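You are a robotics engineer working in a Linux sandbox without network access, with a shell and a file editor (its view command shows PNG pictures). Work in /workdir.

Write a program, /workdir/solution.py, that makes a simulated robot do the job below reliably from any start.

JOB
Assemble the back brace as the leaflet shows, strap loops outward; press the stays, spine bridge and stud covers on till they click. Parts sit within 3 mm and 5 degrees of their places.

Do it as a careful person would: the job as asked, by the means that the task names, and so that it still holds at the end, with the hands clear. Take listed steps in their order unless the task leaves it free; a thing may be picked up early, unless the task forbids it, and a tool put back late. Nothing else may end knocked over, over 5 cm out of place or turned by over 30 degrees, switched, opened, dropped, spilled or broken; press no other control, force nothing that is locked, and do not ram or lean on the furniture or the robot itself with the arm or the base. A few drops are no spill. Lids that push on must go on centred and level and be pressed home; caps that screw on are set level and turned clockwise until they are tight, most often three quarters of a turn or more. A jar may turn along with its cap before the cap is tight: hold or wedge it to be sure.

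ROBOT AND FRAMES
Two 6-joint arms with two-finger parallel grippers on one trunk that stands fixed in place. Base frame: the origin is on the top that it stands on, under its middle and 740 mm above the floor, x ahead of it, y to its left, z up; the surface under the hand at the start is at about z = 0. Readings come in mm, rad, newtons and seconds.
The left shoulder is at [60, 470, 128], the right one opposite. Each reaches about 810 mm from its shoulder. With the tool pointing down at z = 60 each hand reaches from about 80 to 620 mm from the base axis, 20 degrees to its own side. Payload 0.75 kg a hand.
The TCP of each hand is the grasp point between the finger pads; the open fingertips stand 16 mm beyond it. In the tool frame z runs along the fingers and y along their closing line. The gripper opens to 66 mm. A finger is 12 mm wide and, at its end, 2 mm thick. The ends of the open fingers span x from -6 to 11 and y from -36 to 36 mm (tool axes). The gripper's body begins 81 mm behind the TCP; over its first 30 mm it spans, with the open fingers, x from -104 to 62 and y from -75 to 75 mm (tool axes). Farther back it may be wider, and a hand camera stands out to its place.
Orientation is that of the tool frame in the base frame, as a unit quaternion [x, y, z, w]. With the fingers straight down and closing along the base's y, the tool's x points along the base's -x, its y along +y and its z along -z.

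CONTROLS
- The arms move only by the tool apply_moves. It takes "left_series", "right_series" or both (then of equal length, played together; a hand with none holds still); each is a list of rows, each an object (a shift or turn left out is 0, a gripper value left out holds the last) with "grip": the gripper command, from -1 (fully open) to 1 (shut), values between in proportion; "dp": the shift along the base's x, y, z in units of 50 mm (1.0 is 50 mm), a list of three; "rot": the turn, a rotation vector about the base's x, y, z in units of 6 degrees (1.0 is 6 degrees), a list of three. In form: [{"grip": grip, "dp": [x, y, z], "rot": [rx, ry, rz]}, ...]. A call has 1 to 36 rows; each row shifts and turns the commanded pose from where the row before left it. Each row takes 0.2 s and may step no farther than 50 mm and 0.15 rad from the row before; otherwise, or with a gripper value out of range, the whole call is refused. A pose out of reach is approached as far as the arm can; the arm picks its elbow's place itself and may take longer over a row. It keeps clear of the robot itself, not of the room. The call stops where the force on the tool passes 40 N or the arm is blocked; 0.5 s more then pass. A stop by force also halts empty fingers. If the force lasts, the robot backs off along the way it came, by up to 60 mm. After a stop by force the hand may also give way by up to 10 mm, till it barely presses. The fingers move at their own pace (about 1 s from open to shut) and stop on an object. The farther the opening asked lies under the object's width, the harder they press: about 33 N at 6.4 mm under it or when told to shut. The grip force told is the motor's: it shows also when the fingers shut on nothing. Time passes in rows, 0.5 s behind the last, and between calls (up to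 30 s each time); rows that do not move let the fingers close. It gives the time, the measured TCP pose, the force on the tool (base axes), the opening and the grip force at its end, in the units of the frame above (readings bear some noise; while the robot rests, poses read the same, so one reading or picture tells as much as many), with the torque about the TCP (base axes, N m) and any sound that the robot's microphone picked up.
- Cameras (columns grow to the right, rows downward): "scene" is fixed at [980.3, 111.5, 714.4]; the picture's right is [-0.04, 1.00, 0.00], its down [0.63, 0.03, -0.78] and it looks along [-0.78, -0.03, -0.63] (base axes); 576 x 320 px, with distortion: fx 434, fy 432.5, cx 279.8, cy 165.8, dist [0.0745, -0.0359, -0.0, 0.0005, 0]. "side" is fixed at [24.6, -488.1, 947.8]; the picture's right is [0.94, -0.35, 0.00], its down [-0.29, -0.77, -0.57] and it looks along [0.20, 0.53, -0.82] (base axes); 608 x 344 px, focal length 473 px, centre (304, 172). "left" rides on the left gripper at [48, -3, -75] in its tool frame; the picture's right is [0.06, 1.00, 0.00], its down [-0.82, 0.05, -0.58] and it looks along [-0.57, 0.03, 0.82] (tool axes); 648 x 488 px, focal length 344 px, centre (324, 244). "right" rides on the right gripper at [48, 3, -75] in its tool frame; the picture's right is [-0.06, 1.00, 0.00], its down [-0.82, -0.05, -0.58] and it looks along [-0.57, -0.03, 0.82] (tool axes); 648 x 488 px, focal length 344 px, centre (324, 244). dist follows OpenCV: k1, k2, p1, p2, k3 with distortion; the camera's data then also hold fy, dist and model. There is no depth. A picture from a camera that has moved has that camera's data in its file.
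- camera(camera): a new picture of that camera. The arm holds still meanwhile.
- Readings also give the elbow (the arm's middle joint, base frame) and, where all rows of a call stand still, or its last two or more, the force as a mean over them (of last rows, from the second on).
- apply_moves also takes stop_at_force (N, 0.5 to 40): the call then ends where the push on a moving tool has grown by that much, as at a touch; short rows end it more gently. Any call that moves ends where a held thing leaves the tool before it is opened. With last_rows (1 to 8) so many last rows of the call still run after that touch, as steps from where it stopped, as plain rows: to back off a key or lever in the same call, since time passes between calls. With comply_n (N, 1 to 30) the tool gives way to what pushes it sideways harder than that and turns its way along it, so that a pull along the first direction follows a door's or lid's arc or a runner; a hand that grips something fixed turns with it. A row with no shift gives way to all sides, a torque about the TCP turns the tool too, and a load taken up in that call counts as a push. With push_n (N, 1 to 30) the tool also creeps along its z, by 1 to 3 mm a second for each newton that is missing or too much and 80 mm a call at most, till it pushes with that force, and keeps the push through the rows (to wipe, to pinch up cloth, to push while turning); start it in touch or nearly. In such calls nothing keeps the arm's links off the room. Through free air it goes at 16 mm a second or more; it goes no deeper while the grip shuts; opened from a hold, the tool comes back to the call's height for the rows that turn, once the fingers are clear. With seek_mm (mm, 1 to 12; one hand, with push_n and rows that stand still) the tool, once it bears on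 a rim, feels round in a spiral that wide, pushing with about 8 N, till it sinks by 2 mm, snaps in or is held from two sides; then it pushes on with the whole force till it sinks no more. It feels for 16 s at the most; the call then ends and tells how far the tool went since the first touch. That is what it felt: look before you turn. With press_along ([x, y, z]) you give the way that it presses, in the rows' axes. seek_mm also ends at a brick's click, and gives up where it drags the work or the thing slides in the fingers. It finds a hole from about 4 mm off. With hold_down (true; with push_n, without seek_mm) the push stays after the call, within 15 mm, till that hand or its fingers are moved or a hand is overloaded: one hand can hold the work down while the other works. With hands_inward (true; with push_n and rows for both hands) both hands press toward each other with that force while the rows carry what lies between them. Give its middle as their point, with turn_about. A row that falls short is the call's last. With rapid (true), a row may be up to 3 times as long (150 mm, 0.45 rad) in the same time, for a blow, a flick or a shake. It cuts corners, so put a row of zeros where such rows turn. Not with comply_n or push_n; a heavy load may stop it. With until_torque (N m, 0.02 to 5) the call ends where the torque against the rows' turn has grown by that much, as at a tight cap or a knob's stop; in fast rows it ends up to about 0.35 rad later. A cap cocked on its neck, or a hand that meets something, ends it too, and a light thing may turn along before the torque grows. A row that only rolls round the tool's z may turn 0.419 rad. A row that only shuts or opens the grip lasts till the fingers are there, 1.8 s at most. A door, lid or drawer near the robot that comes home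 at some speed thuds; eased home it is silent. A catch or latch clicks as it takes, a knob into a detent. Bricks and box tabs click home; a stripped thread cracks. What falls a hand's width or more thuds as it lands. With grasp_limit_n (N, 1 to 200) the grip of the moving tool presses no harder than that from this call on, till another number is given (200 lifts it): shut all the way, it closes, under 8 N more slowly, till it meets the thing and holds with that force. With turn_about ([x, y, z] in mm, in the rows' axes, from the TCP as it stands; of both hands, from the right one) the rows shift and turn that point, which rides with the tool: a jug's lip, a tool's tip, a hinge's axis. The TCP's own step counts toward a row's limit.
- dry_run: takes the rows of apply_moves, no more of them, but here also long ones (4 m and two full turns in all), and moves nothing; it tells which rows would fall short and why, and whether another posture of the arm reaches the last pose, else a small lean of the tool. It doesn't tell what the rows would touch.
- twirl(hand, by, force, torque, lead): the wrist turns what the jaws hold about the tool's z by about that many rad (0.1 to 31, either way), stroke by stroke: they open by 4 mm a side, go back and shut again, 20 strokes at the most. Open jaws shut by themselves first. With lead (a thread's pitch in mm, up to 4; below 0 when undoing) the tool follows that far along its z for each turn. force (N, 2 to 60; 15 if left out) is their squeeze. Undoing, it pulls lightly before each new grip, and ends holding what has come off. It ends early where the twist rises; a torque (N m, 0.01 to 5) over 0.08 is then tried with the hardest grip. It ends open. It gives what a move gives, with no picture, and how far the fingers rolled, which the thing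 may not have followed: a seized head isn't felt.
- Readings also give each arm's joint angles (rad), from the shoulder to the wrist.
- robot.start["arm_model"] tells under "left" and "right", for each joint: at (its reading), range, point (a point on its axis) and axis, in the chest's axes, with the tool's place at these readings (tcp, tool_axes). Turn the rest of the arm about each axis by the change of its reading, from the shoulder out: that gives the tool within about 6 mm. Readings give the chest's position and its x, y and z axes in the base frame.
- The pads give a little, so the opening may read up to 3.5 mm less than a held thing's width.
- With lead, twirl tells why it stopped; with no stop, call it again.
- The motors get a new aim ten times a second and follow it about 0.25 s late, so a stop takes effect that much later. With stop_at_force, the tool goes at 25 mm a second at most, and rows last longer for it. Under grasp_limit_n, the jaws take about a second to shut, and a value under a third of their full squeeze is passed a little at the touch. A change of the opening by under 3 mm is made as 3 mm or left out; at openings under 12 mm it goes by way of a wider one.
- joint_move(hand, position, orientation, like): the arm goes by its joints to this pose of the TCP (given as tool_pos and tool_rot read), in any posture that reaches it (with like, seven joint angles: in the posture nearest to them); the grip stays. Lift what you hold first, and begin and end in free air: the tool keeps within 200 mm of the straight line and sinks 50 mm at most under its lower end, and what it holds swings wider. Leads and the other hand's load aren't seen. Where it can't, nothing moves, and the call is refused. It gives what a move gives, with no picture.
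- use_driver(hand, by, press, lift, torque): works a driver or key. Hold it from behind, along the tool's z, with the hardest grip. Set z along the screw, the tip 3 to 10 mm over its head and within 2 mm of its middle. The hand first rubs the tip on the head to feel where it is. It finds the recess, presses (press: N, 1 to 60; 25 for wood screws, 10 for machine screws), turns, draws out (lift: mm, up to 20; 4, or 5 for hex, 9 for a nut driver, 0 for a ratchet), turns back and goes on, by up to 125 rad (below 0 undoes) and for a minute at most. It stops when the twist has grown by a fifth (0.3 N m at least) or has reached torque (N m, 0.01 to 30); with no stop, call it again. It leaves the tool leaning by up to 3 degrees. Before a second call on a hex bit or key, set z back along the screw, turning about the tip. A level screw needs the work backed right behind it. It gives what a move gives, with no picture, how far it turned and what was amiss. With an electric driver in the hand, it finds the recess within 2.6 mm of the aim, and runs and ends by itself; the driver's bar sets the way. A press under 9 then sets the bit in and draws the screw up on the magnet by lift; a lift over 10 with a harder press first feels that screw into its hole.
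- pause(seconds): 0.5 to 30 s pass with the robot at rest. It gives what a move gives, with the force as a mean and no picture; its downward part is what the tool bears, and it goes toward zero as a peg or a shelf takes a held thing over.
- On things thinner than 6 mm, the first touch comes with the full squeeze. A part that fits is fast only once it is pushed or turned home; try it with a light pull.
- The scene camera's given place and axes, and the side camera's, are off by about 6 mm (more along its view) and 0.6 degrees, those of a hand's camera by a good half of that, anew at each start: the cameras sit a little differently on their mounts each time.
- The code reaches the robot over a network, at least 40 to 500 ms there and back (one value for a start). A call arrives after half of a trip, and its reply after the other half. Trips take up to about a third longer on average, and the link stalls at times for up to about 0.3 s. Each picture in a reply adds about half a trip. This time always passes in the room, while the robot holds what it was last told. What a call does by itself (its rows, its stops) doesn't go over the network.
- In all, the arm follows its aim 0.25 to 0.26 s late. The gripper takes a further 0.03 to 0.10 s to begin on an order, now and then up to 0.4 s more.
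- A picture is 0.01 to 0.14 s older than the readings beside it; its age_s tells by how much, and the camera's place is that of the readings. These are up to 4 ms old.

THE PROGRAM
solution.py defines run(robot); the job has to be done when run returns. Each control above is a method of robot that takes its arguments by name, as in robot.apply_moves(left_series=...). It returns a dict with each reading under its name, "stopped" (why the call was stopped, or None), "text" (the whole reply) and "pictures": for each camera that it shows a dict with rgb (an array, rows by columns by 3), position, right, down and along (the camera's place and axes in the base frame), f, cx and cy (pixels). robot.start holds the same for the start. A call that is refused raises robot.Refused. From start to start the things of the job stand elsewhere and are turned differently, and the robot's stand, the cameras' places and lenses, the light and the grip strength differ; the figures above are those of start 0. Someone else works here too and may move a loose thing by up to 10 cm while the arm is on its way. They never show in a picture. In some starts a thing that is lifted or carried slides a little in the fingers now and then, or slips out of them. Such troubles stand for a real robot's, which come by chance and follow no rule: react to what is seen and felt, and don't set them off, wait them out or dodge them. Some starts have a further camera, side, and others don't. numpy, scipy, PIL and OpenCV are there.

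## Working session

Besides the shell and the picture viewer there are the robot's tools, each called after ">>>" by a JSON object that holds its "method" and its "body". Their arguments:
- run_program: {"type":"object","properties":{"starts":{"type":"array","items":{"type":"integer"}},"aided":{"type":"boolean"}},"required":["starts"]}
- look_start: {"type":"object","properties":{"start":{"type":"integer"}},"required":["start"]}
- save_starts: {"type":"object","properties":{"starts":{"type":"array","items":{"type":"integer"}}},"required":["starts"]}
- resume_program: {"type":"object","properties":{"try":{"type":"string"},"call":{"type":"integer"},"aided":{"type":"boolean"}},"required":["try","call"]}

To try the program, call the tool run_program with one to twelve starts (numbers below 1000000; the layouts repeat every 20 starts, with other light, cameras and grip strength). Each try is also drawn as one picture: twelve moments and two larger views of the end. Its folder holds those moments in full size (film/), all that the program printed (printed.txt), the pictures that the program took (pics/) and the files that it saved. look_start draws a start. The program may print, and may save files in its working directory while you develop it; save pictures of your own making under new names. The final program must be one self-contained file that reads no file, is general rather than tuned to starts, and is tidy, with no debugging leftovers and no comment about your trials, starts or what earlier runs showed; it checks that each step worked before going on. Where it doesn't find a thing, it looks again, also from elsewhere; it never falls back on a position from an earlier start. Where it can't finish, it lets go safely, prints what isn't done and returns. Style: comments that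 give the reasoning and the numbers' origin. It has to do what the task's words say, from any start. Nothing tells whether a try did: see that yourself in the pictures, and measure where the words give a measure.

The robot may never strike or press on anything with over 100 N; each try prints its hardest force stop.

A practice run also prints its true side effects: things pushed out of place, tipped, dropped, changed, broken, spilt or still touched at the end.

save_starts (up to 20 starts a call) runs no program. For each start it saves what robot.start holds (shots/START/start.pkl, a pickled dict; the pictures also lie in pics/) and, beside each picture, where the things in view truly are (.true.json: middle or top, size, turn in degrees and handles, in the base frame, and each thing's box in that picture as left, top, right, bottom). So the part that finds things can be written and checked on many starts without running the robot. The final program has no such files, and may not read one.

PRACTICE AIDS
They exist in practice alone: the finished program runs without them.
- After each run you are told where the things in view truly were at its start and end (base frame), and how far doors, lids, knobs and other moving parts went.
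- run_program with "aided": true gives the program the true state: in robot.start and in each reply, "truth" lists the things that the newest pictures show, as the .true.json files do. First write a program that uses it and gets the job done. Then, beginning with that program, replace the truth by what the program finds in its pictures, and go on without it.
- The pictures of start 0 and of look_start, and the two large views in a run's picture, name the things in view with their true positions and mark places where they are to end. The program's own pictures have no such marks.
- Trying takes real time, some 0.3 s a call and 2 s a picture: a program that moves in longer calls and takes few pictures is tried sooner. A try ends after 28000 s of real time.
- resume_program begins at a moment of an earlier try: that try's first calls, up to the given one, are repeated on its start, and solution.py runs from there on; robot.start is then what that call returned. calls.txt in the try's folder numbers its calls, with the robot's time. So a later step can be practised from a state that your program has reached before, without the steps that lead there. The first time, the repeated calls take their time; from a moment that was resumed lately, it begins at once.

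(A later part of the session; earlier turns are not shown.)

View /workdir/runs/044_start109/film.png

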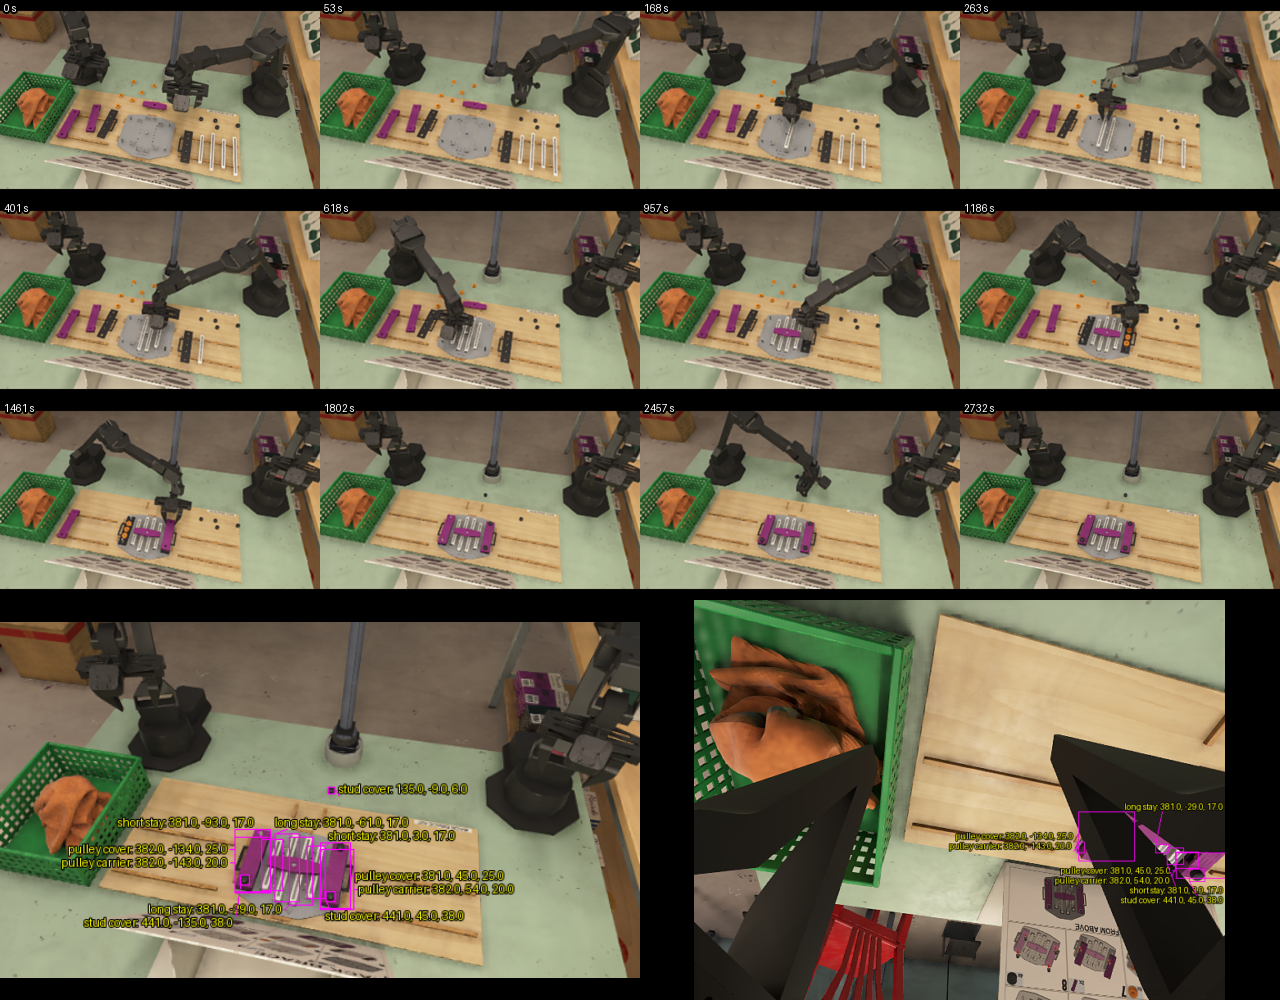

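```bash
cd /workdir; ls; wc -l src/*.py
```

```text
crop.py
dev
mont.py
pics
runs
shots
show.py
solution.py
src
start0
    11 src/0_head.py
    83 src/a_math.py
   124 src/b_shape.py
   246 src/c_parts.py
   200 src/d_view.py
    38 src/e_fingers.py
   424 src/f_arm.py
   116 src/g_room.py
   344 src/h_find.py
   178 src/i_plan.py
   562 src/j_job.py
  2326 total
```

```bash
cd /workdir; cat src/f_arm.py
```

```text
# ----------------------------------------------------------------------------------------------
# An arm: its kinematics, what its readings get wrong, and moves that allow for its friction.
# ----------------------------------------------------------------------------------------------

DOWN = np.diag([-1.0, 1.0, -1.0])  # fingers straight down, closing along y
FULL_OPENING = 66.0
WRIST_FOLD, WRIST_REACH = 215.0, 566.0  # shoulder to wrist; the controller gives about 180 to 575
MAST_BERTH = 85.0  # the mast's radius of 22, half the wrist's width of 90, and some room
HOVER = 70.0  # fingertips' height for a close look; the studs reach 39 mm
RUN_IN = 26.0  # mm that Arm.settle needs above its target
ROW_SHIFT, ROW_TURN = 35.0, 0.135  # below the 50 mm and 0.15 rad that a row may step
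# A moving joint trails its command by its friction over its stiffness, and all rest a little off
# it for their weight (rad, shoulder to wrist; read off slow sweeps to and fro).
FRICTION = np.array([4.5, 11.5, 7.0, 4.0, 2.5, 5.0]) / 1000
STIFFNESS = np.array([43, 265, 227, 10.4, 37, 10.4]) * 1000  # N mm for each rad
DROOP = np.array([0.0, 0.039, 0.033, 0.1, 0.05, 0.0]) / 1000  # rad for each mm of the gripper's lever


class Trouble(Exception):
    """A step went wrong in a way that a fresh look and another try may mend."""


def orthonormal(columns):
    left, _, right = np.linalg.svd(np.transpose(columns))
    return left @ right


def leaning(yaw=0.0, pitch=0.0):
    """Tool axes, turned by yaw from DOWN, with the fingertips swung away from the camera by pitch."""
    return rot(Z * yaw) @ rot(-Y * pitch) @ DOWN


def turning(axes, points, about):
    """The step of a pose at `about` for a unit turn round each axis: one column each."""
    return np.vstack([np.cross(axes, about - points).T, np.transpose(axes)])


def shifting(pivot, about):
    """Turns a step of a body about the pivot into the same step about another point."""
    return np.c_[np.eye(6, 3), turning(np.eye(3), pivot, about)]


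class Chain:
    """The six joints as robot.start["arm_model"] gives them."""

    def __init__(self, model, chest):
        self.used = [i for i, (low, high) in enumerate(model["range"]) if low < high]
        self.at, self.range, self.points, self.axes = (
            np.array(model[key], float)[self.used] for key in ("at", "range", "point", "axis"))
        self.points, self.axes = self.points + chest, unit(self.axes)
        self.tool = pose(np.add(model["tcp"], chest), orthonormal(model["tool_axes"]))
        self.shoulder = self.points[1]
        self.wrist = apply(inv(self.tool), self.points[4])

    def forward(self, joints):
        """The tool's pose, and each joint's axis and a point on it."""
        T, axes, points = np.eye(4), np.empty((6, 3)), np.empty((6, 3))
        for i, (axis, point) in enumerate(zip(self.axes, self.points)):
            axes[i], points[i] = T[:3, :3] @ axis, apply(T, point)
            turn = rot(axis * (joints[i] - self.at[i]))
            T = T @ pose(point - turn @ point, turn)
        return T @ self.tool, axes, points

    def inverse(self, target, joints):
        """Newton's method from the given joints on."""
        for _ in range(40):
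            T, axes, points = self.forward(joints)
            step = np.linalg.solve(turning(axes, points, T[:3, 3]), gap(target, T))
            largest = np.abs(step).max()
            joints = joints + step * min(1, 0.4 / max(largest, 1e-9))
            if largest < 1e-4:
                return joints
        raise Trouble("the arm cannot reach where it has to go")

    def stretch(self, target):
        """The distance from shoulder to wrist at that pose."""
        return np.linalg.norm(apply(target, self.wrist) - self.shoulder)

    def posture(self, target):
        """The joints that reach the pose with the elbow up."""
        out, now = apply(target, self.wrist) - self.shoulder, self.points[4] - self.shoulder
        swing = wrap(np.arctan2(out[1], out[0]) - np.arctan2(now[1], now[0]))
        joints = self.at + np.eye(6)[0] * swing * self.axes[0, 2]
        T, axes, _ = self.forward(joints)
        joints[5] += wrap(yaw_of(target) - yaw_of(T)) * np.sign(axes[5, 2])
        joints = self.inverse(target, joints)
        joints[5] = wrap(joints[5])
        return joints

    def within(self, joints, margin):
        return ((joints > self.range[:, 0] + margin) & (joints < self.range[:, 1] - margin)).all()

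    def reaches(self, target):
        """Whether the pose can be planned for, with enough to spare for corrections."""
        out = (apply(target, self.wrist) - self.shoulder)[:2]
        # The mast stands at the origin, and the arm's links pass over the line from shoulder to wrist.
        berth = np.linalg.norm(self.shoulder[:2] + out * np.clip(-self.shoulder[:2] @ out / (out @ out), 0, 1))
        if berth > MAST_BERTH and WRIST_FOLD < self.stretch(target) <= WRIST_REACH + 4:
            with contextlib.suppress(Trouble):
                joints = self.posture(target)
                return self.within(joints, 0.12) and joints[4] > 0.5  # a straight wrist steers badly
        return False


class Arm:
    """Poses are true ones, in the frame in which the panel is located, unless they are called read."""

    # Unknown at the start: the joints' zeros (the robot's data give 2 to 6 degrees in all), where
    # the arm stands from the panel, and what the fingers leave open about the camera's mount.
    PRIOR = np.diag(1 / np.r_[(np.array([0.1, 1.5, 1.5, 3.0, 2.5, 3.0]) * DEG) ** 2,
                              np.diag(spread(40, 40, 6, 0.4, 0.4, 6)), np.diag(spread(0.4, 0.4, 0.6, 0.2, 0.2, 0.2))])
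    UNEXPLAINED = spread(0.2, 0.2, 0.2, 0.06, 0.06, 0.06)  # of the camera's pose, once these are known

    def __init__(self, robot, hand):
        self.robot, self.hand = robot, hand
        self.side = 1 if hand == "left" else -1
        start = robot.start
        self.chain = Chain(start["arm_model"][hand], np.array(start["chest position"]))
        self.base = np.eye(4)  # the robot's base frame in the world frame, roughly
        self.errors, self.covariance = np.zeros(18), np.linalg.inv(self.PRIOR)
        self.sightings = []
        self.clicks = 0
        self.astray = False  # whether the commanded pose is another than the rows add up to
        self.joints = self.chain.at
        self.note(start)
        self.find_mount(start["pictures"].get(hand) or robot.camera(camera=hand)["pictures"][hand])
        self.drift, self.friction = np.zeros(6), FRICTION
        self.take_aim()

    # Readings and their errors.

    def call(self, control, **arguments):
        try:
            reply = getattr(self.robot, control)(**arguments)
        except self.robot.Refused as refusal:
            raise Trouble(f"the robot refused: {refusal}") from None
        self.clicks += any(sound in str(reply.get("heard")) for sound in ("snap", "click"))
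        self.astray |= "out of reach" in reply["text"]
        if self.hand + "_tool_pos" in reply:
            self.note(reply)
        return reply

    def note(self, reply):
        """The joints are told to a thousandth of a rad only, so they are worked back from the pose."""
        read = pose(reply[self.hand + "_tool_pos"], Rotation.from_quat(reply[self.hand + "_tool_rot"]).as_matrix())
        self.joints = self.chain.inverse(read, np.array(reply[self.hand + "_joint angles"])[self.chain.used])
        self.opening = reply[self.hand + "_grip_width"]
        self.force = np.array(reply[self.hand + "_force"])
        self.reply = reply  #DEBUG

    def stand(self):
        """The robot's base frame as this arm's sightings place it."""
        shoulder = pose(self.chain.shoulder)
        return nudged(self.base @ shoulder, self.errors[6:12]) @ inv(shoulder)

    def tool(self, joints=None):
        """The tool's pose at those readings, else at the latest."""
        return self.stand() @ self.chain.forward((self.joints if joints is None else joints) + self.errors[:6])[0]

    def rates(self, joints, about):
        """The step of a pose that rides with the tool at `about`, for a unit turn of each joint."""
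        _, axes, points = self.chain.forward(joints + self.errors[:6])
        stand = self.stand()
        return turning(axes @ stand[:3, :3].T, apply(stand, points), about)

    def solve(self, target, near=None):
        """The readings at which the tool truly has that pose."""
        target = inv(self.stand()) @ target
        joints = self.chain.posture(target) if near is None else self.chain.inverse(target, near + self.errors[:6])
        return joints - self.errors[:6]

    def reaches(self, target):
        return self.chain.reaches(inv(self.stand()) @ target)

    def stretch(self, target):
        return self.chain.stretch(inv(self.stand()) @ target)

    def shoulder(self):
        return apply(self.stand(), self.chain.shoulder)

    def overhead(self, T, height):
        """T with the fingertips at least that high, drawn toward the shoulder if the reach demands it."""
        T = raised(T, max(height - apply(T, TIP)[2], 0))
        inward = unit((self.shoulder() - T[:3, 3]) * [1, 1, 0])
        for _ in range(100):
            if self.stretch(T) <= WRIST_REACH + 4:
                break
            T = pose(2 * inward) @ T
        return T

    def hover(self, tool):
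        """Where to look from before going to that pose.  Drawn back along its own axis, a leaning
        hand keeps the spot in the picture."""
        height = max(HOVER - apply(tool, TIP)[2], RUN_IN)
        return self.overhead(tool @ pose(Z * height / min(tool[2, 2], -0.6)), HOVER)

    # The camera.

    def find_mount(self, picture):
        """The camera's true pose on the gripper, from where it sees the fingers."""
        camera = pose(picture["position"], orthonormal([picture[key] for key in ("right", "down", "along")]))
        self.read_mount = inv(self.chain.forward(self.joints)[0]) @ camera
        guess = inv(self.read_mount)
        lever = shifting(np.zeros(3), guess[:3, 3])
        fit = Fit([View(picture, np.eye(4))], finger_shape(self.opening), guess,
                  lever @ spread(2.2, 2.2, 4.5, 0.35, 0.35, 0.35) @ lever.T)
        self.finger_mount = inv(fit.pose)

    def camera(self, joints):
        """The camera's pose, and its step for each of the unknown errors."""
        tool = self.tool(joints)
        camera = tool @ nudged(self.finger_mount, self.errors[12:])
        about = camera[:3, 3]
        stand = shifting(self.shoulder(), about)
        return camera, np.c_[self.rates(joints, about), stand, np.kron(np.eye(2), tool[:3, :3])]

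    def look(self):
        """A new view.  The camera's place as it is told leads back to the joints' readings."""
        picture = self.call("camera", camera=self.hand)["pictures"][self.hand]
        camera = pose(picture["position"], orthonormal([picture[key] for key in ("right", "down", "along")]))
        joints = self.chain.inverse(camera @ inv(self.read_mount), self.joints)
        view = View(picture, self.camera(joints)[0])
        view.arm, view.joints, view.opening = self, joints, self.opening
        view.free = free_of_fingers(view, self.finger_mount, self.opening)
        return view

    def sight(self, view, guess=None):
        """Fits the panel to a view.  Returns the fit and the camera's pose that it implies.
        A guess is a camera pose and its covariance about the world's origin."""
        camera, rates = self.camera(view.joints)
        if guess is None:
            lever = shifting(camera[:3, 3], np.zeros(3))
            guess = camera, lever @ (rates @ self.covariance @ rates.T + 2 * self.UNEXPLAINED) @ lever.T
        view.camera = guess[0]
        fit = Fit([view], PANEL, np.eye(4), guess[1])
        view.camera = camera
        return fit, inv(fit.pose) @ guess[0]

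    def learn(self, view, fit, camera):
        """Adds a sighting and solves for the errors again, from all sightings so far."""
        lever = shifting(camera[:3, 3], np.zeros(3))
        information = lever.T @ fit.information @ lever
        information = np.linalg.solve(np.eye(6) + information @ self.UNEXPLAINED, information)
        self.sightings.append((view.joints, camera, information))
        for iteration in range(4):
            normal, pull = self.PRIOR.copy(), -self.PRIOR @ self.errors
            for joints, seen, information in self.sightings:
                expected, rates = self.camera(joints)
                miss = gap(seen, expected)
                # A sighting that disagrees with the rest loses weight, once it has had its say.
                weight = 1 if seen is camera and iteration < 2 else 1 / (1 + miss @ information @ miss / 20)
                normal += weight * rates.T @ information @ rates
                pull += weight * rates.T @ information @ miss
            self.covariance = np.linalg.inv(normal)
            self.errors = self.errors + self.covariance @ pull
        view.camera = self.camera(view.joints)[0]

    # Moving.

    def sag(self, joints):
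        """How far each joint rests off its command, for the weight that hangs from it."""
        return self.drift - DROOP * self.rates(joints, apply(self.tool(joints), -120 * Z))[2]

    def take_aim(self):
        """Rows count from the commanded pose, which is unknown at the start and after a row has been
        stopped or has fallen short.  A move by joints to where the arm stands anyway sets it."""
        self.astray = False
        self.command = self.joints - self.sag(self.joints)
        self.aim = self.chain.forward(self.command)[0]
        like = np.zeros(7)
        like[self.chain.used] = self.command
        with contextlib.suppress(Trouble):  # the aim is then some mm out, which the drift takes up
            self.call("joint_move", hand=self.hand, position=list(self.aim[:3, 3]), like=list(like),
                      orientation=list(Rotation.from_matrix(self.aim[:3, :3]).as_quat()))

    def rows(self, rows):
        return self.call("apply_moves", **{self.hand + "_series": rows})

    def send(self, commands, opening=None, rest=1, shift=ROW_SHIFT):
        """Takes the commanded joints through the given ones, in rows of at most `shift` mm, and ends
        with `rest` rows that stand still."""
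        rows = []
        for command in commands:
            change, pace = command - self.command, 0
            for joints in np.linspace(self.command, command, 5):
                T, axes, points = self.chain.forward(joints)
                step = turning(axes, points, T[:3, 3]) @ change
                pace = max(pace, np.linalg.norm(step[:3]) / shift, np.linalg.norm(step[3:]) / ROW_TURN)
            count = int(max(pace, np.abs(change).max() / ROW_TURN)) + 1
            for joints in np.linspace(self.command, command, count + 1)[1:]:
                aim = self.chain.forward(joints)[0]
                step = gap(aim, self.aim)
                rows.append({"dp": list(step[:3] / 50), "rot": list(step[3:] / (6 * DEG))})
                self.aim = aim
            self.command = command
        rows += [{} for _ in range(rest)]
        if opening is not None:
            rows[0]["grip"] = 1 - 2 * opening / FULL_OPENING
        for first in range(0, len(rows), 36):
            stopped = self.rows(rows[first:first + 36])["stopped"]
            if stopped:
                self.back_off(f"was stopped: {stopped}")
        # An overload can also reset the commanded pose without a word.  The arm is then far from where
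        # it should be, although it bears much less than the 22 N that it takes to bend it by 25 mm.
        lag = np.linalg.norm(gap(self.tool(self.command + self.sag(self.command)), self.tool())[:3])
        self.debug_lag(lag)  #DEBUG
        if lag > 25 and np.linalg.norm(self.force) < 10 and not self.astray:
            self.back_off("is not where it was sent")

    def back_off(self, reason):
        self.rows([{"dp": [0, 0, 0.3]}] * 2 + [{}])  # a move by joints has to begin in free air
        self.take_aim()
        raise Trouble(f"the {self.hand} arm {reason}")

    def follow(self, path, **options):
        """Takes the readings through the given joints: each command leads by its joint's friction."""
        commands, before = [], self.joints
        for joints in path:
            went, before = joints - before, joints
            commands.append(joints - self.sag(joints) + self.friction * np.clip(went / (0.3 * FRICTION), -1, 1))
        self.send(commands, **options)
        # What is left of a miss after a clear move is learnt as drift and friction, a little at a time.
        miss = np.clip(self.joints - path[-1], -0.008, 0.008) * (np.abs(went) > 2 * FRICTION)
        self.drift = self.drift + 0.15 * miss
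        self.friction = np.clip(self.friction - 0.1 * miss * np.sign(went), FRICTION / 2, FRICTION * 2)

    def straight(self, target, pitch=20.0):
        """Joints along the straight line from the tool to the target."""
        start, path = self.tool(), [self.joints]
        step = gap(target, start)
        count = int(np.linalg.norm(step[:3]) / pitch) + 1
        for share in np.arange(1, count + 1) / count:
            path.append(self.solve(nudged(start, step * share), path[-1]))
        return path[1:]

    def slide(self, target, **options):
        self.follow(self.straight(target), **options)

    def miss(self, target, point):
        """What a point of the tool still lacks to its place in the target pose."""
        return apply(target, point) - apply(self.tool(), point)

    def sink(self, depth, target=None, point=TIP, gain=0.5):
        """A short step down, steering a point of the tool toward its place in the target pose.

        Going down keeps shoulder, elbow and wrist sliding, so they follow small corrections; the
        controller scatters their aims by half a millimetre, hence the gain.  The other joints
        stand still, and are taken across their play only where they are out."""
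        now = self.tool()
        rates = self.rates(self.joints, apply(now, point))
        across = unit(rates[:3, 0])
        miss = np.zeros(3) if target is None else self.miss(target, point) * [1, 1, 0]
        shift = gain * (miss - across * (miss @ across)) - Z * depth
        change = np.linalg.solve(rates, np.r_[shift, 0, 0, 0])
        command = self.command + change
        turns = np.zeros(6)
        if abs(miss @ across) > 0.25:
            turns[0] = miss @ across / np.linalg.norm(rates[:3, 0])
        yaw = 0 if target is None else gap(target, now)[5] - turns[0] * rates[5, 0]
        if abs(yaw) > 0.25 * DEG:
            turns[5] = yaw / rates[5, 5]
        still = [0, 3, 5]
        turns += change * (np.abs(change) > 0.001)
        command[still] = (self.joints - self.sag(self.joints) + turns + 0.8 * self.friction * np.sign(turns))[still]
        self.send([command], shift=2.0)

    def settle(self, target, point=TIP, steps=4):
        """Comes down on the target in steps of 2.5 mm."""
        final = self.solve(target, self.joints)
        above = self.solve(raised(target, 2.5 * steps), final)
        self.follow([self.solve(raised(target, 2.5 * steps + 14), above)], rest=0)
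        self.follow([above], shift=6.0)
        for left in range(steps, 0, -1):
            self.sink(max(1.6, -self.miss(target, point)[2] / left), target, point, 0.8 if left == steps else 0.5)
            if self.miss(target, point)[2] > -0.8:
                break
        return self.miss(target, point)

    def lower(self, target, point=TIP, entry=0.0, stop=0.0):
        """Comes down to `stop` mm above the target, or till something bears about 5 N (the arm gives
        0.9 N for each mm that it lags), and returns the height that is left.  Below the entry the
        work guides the hand, so it is steered no longer."""
        self.settle(raised(target, entry + 3), point)
        lag, height = 0.0, -self.miss(target, point)[2]
        while height > stop + 0.6 and lag < (5.5 if self.force[2] > 3.5 else 9):
            guided = height < entry - 3.5
            depth = np.clip(height - stop, 2, 4) if guided and lag < 1.5 else 2.0
            self.sink(depth, None if guided else target, point)
            before, height = height, -self.miss(target, point)[2]
            lag = max(lag + depth - (before - height), 0)
            self.debug_trace(self.miss(target, point))  #DEBUG
        return height

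    def relax(self):
        """Takes back whatever the arm bears on."""
        self.follow([self.joints], shift=8.0)

    def jaws(self, opening):
        self.rows([{"grip": 1 - 2 * opening / FULL_OPENING}])

    def push(self, joints, force):
        """Bears straight down at those joints' pose.  The arm is a spring that is softer in some
        directions than in others, so each joint is commanded past them by its own share."""
        torques = -force * self.rates(joints, apply(self.tool(joints), TIP))[2]
        self.send([joints - self.sag(joints) + torques / STIFFNESS], shift=4.0)

    def press(self, forces):
        """Bears down with these forces in turn till something clicks.  A push that is not straight
        does not get the work home, and a stretched arm is so stiff along its length that a millimetre
        makes 8 N; so wherever the fingertips stray, the next push aims back.  From 30 N on it also
        rocks a little, which frees both the work and the joints' friction."""
        start = aim = self.tool()
        joints, short = self.joints, 0.0
        rock = unit(np.cross(self.rates(joints, start[:3, 3])[:3, 0], Z))
        for force in forces:
            if self.clicks:
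                break
            rock = -rock
            joints = self.solve(pose(rock * (force >= 30)) @ aim, joints)
            self.push(joints, force + short)
            short = np.clip(short + 0.6 * (force - self.force[2]), -8, 8)
            aim = pose(0.7 * self.miss(start, TIP) * [1, 1, 0]) @ aim
            self.debug_trace(np.r_[self.force.round(), self.miss(start, TIP)])  #DEBUG
```

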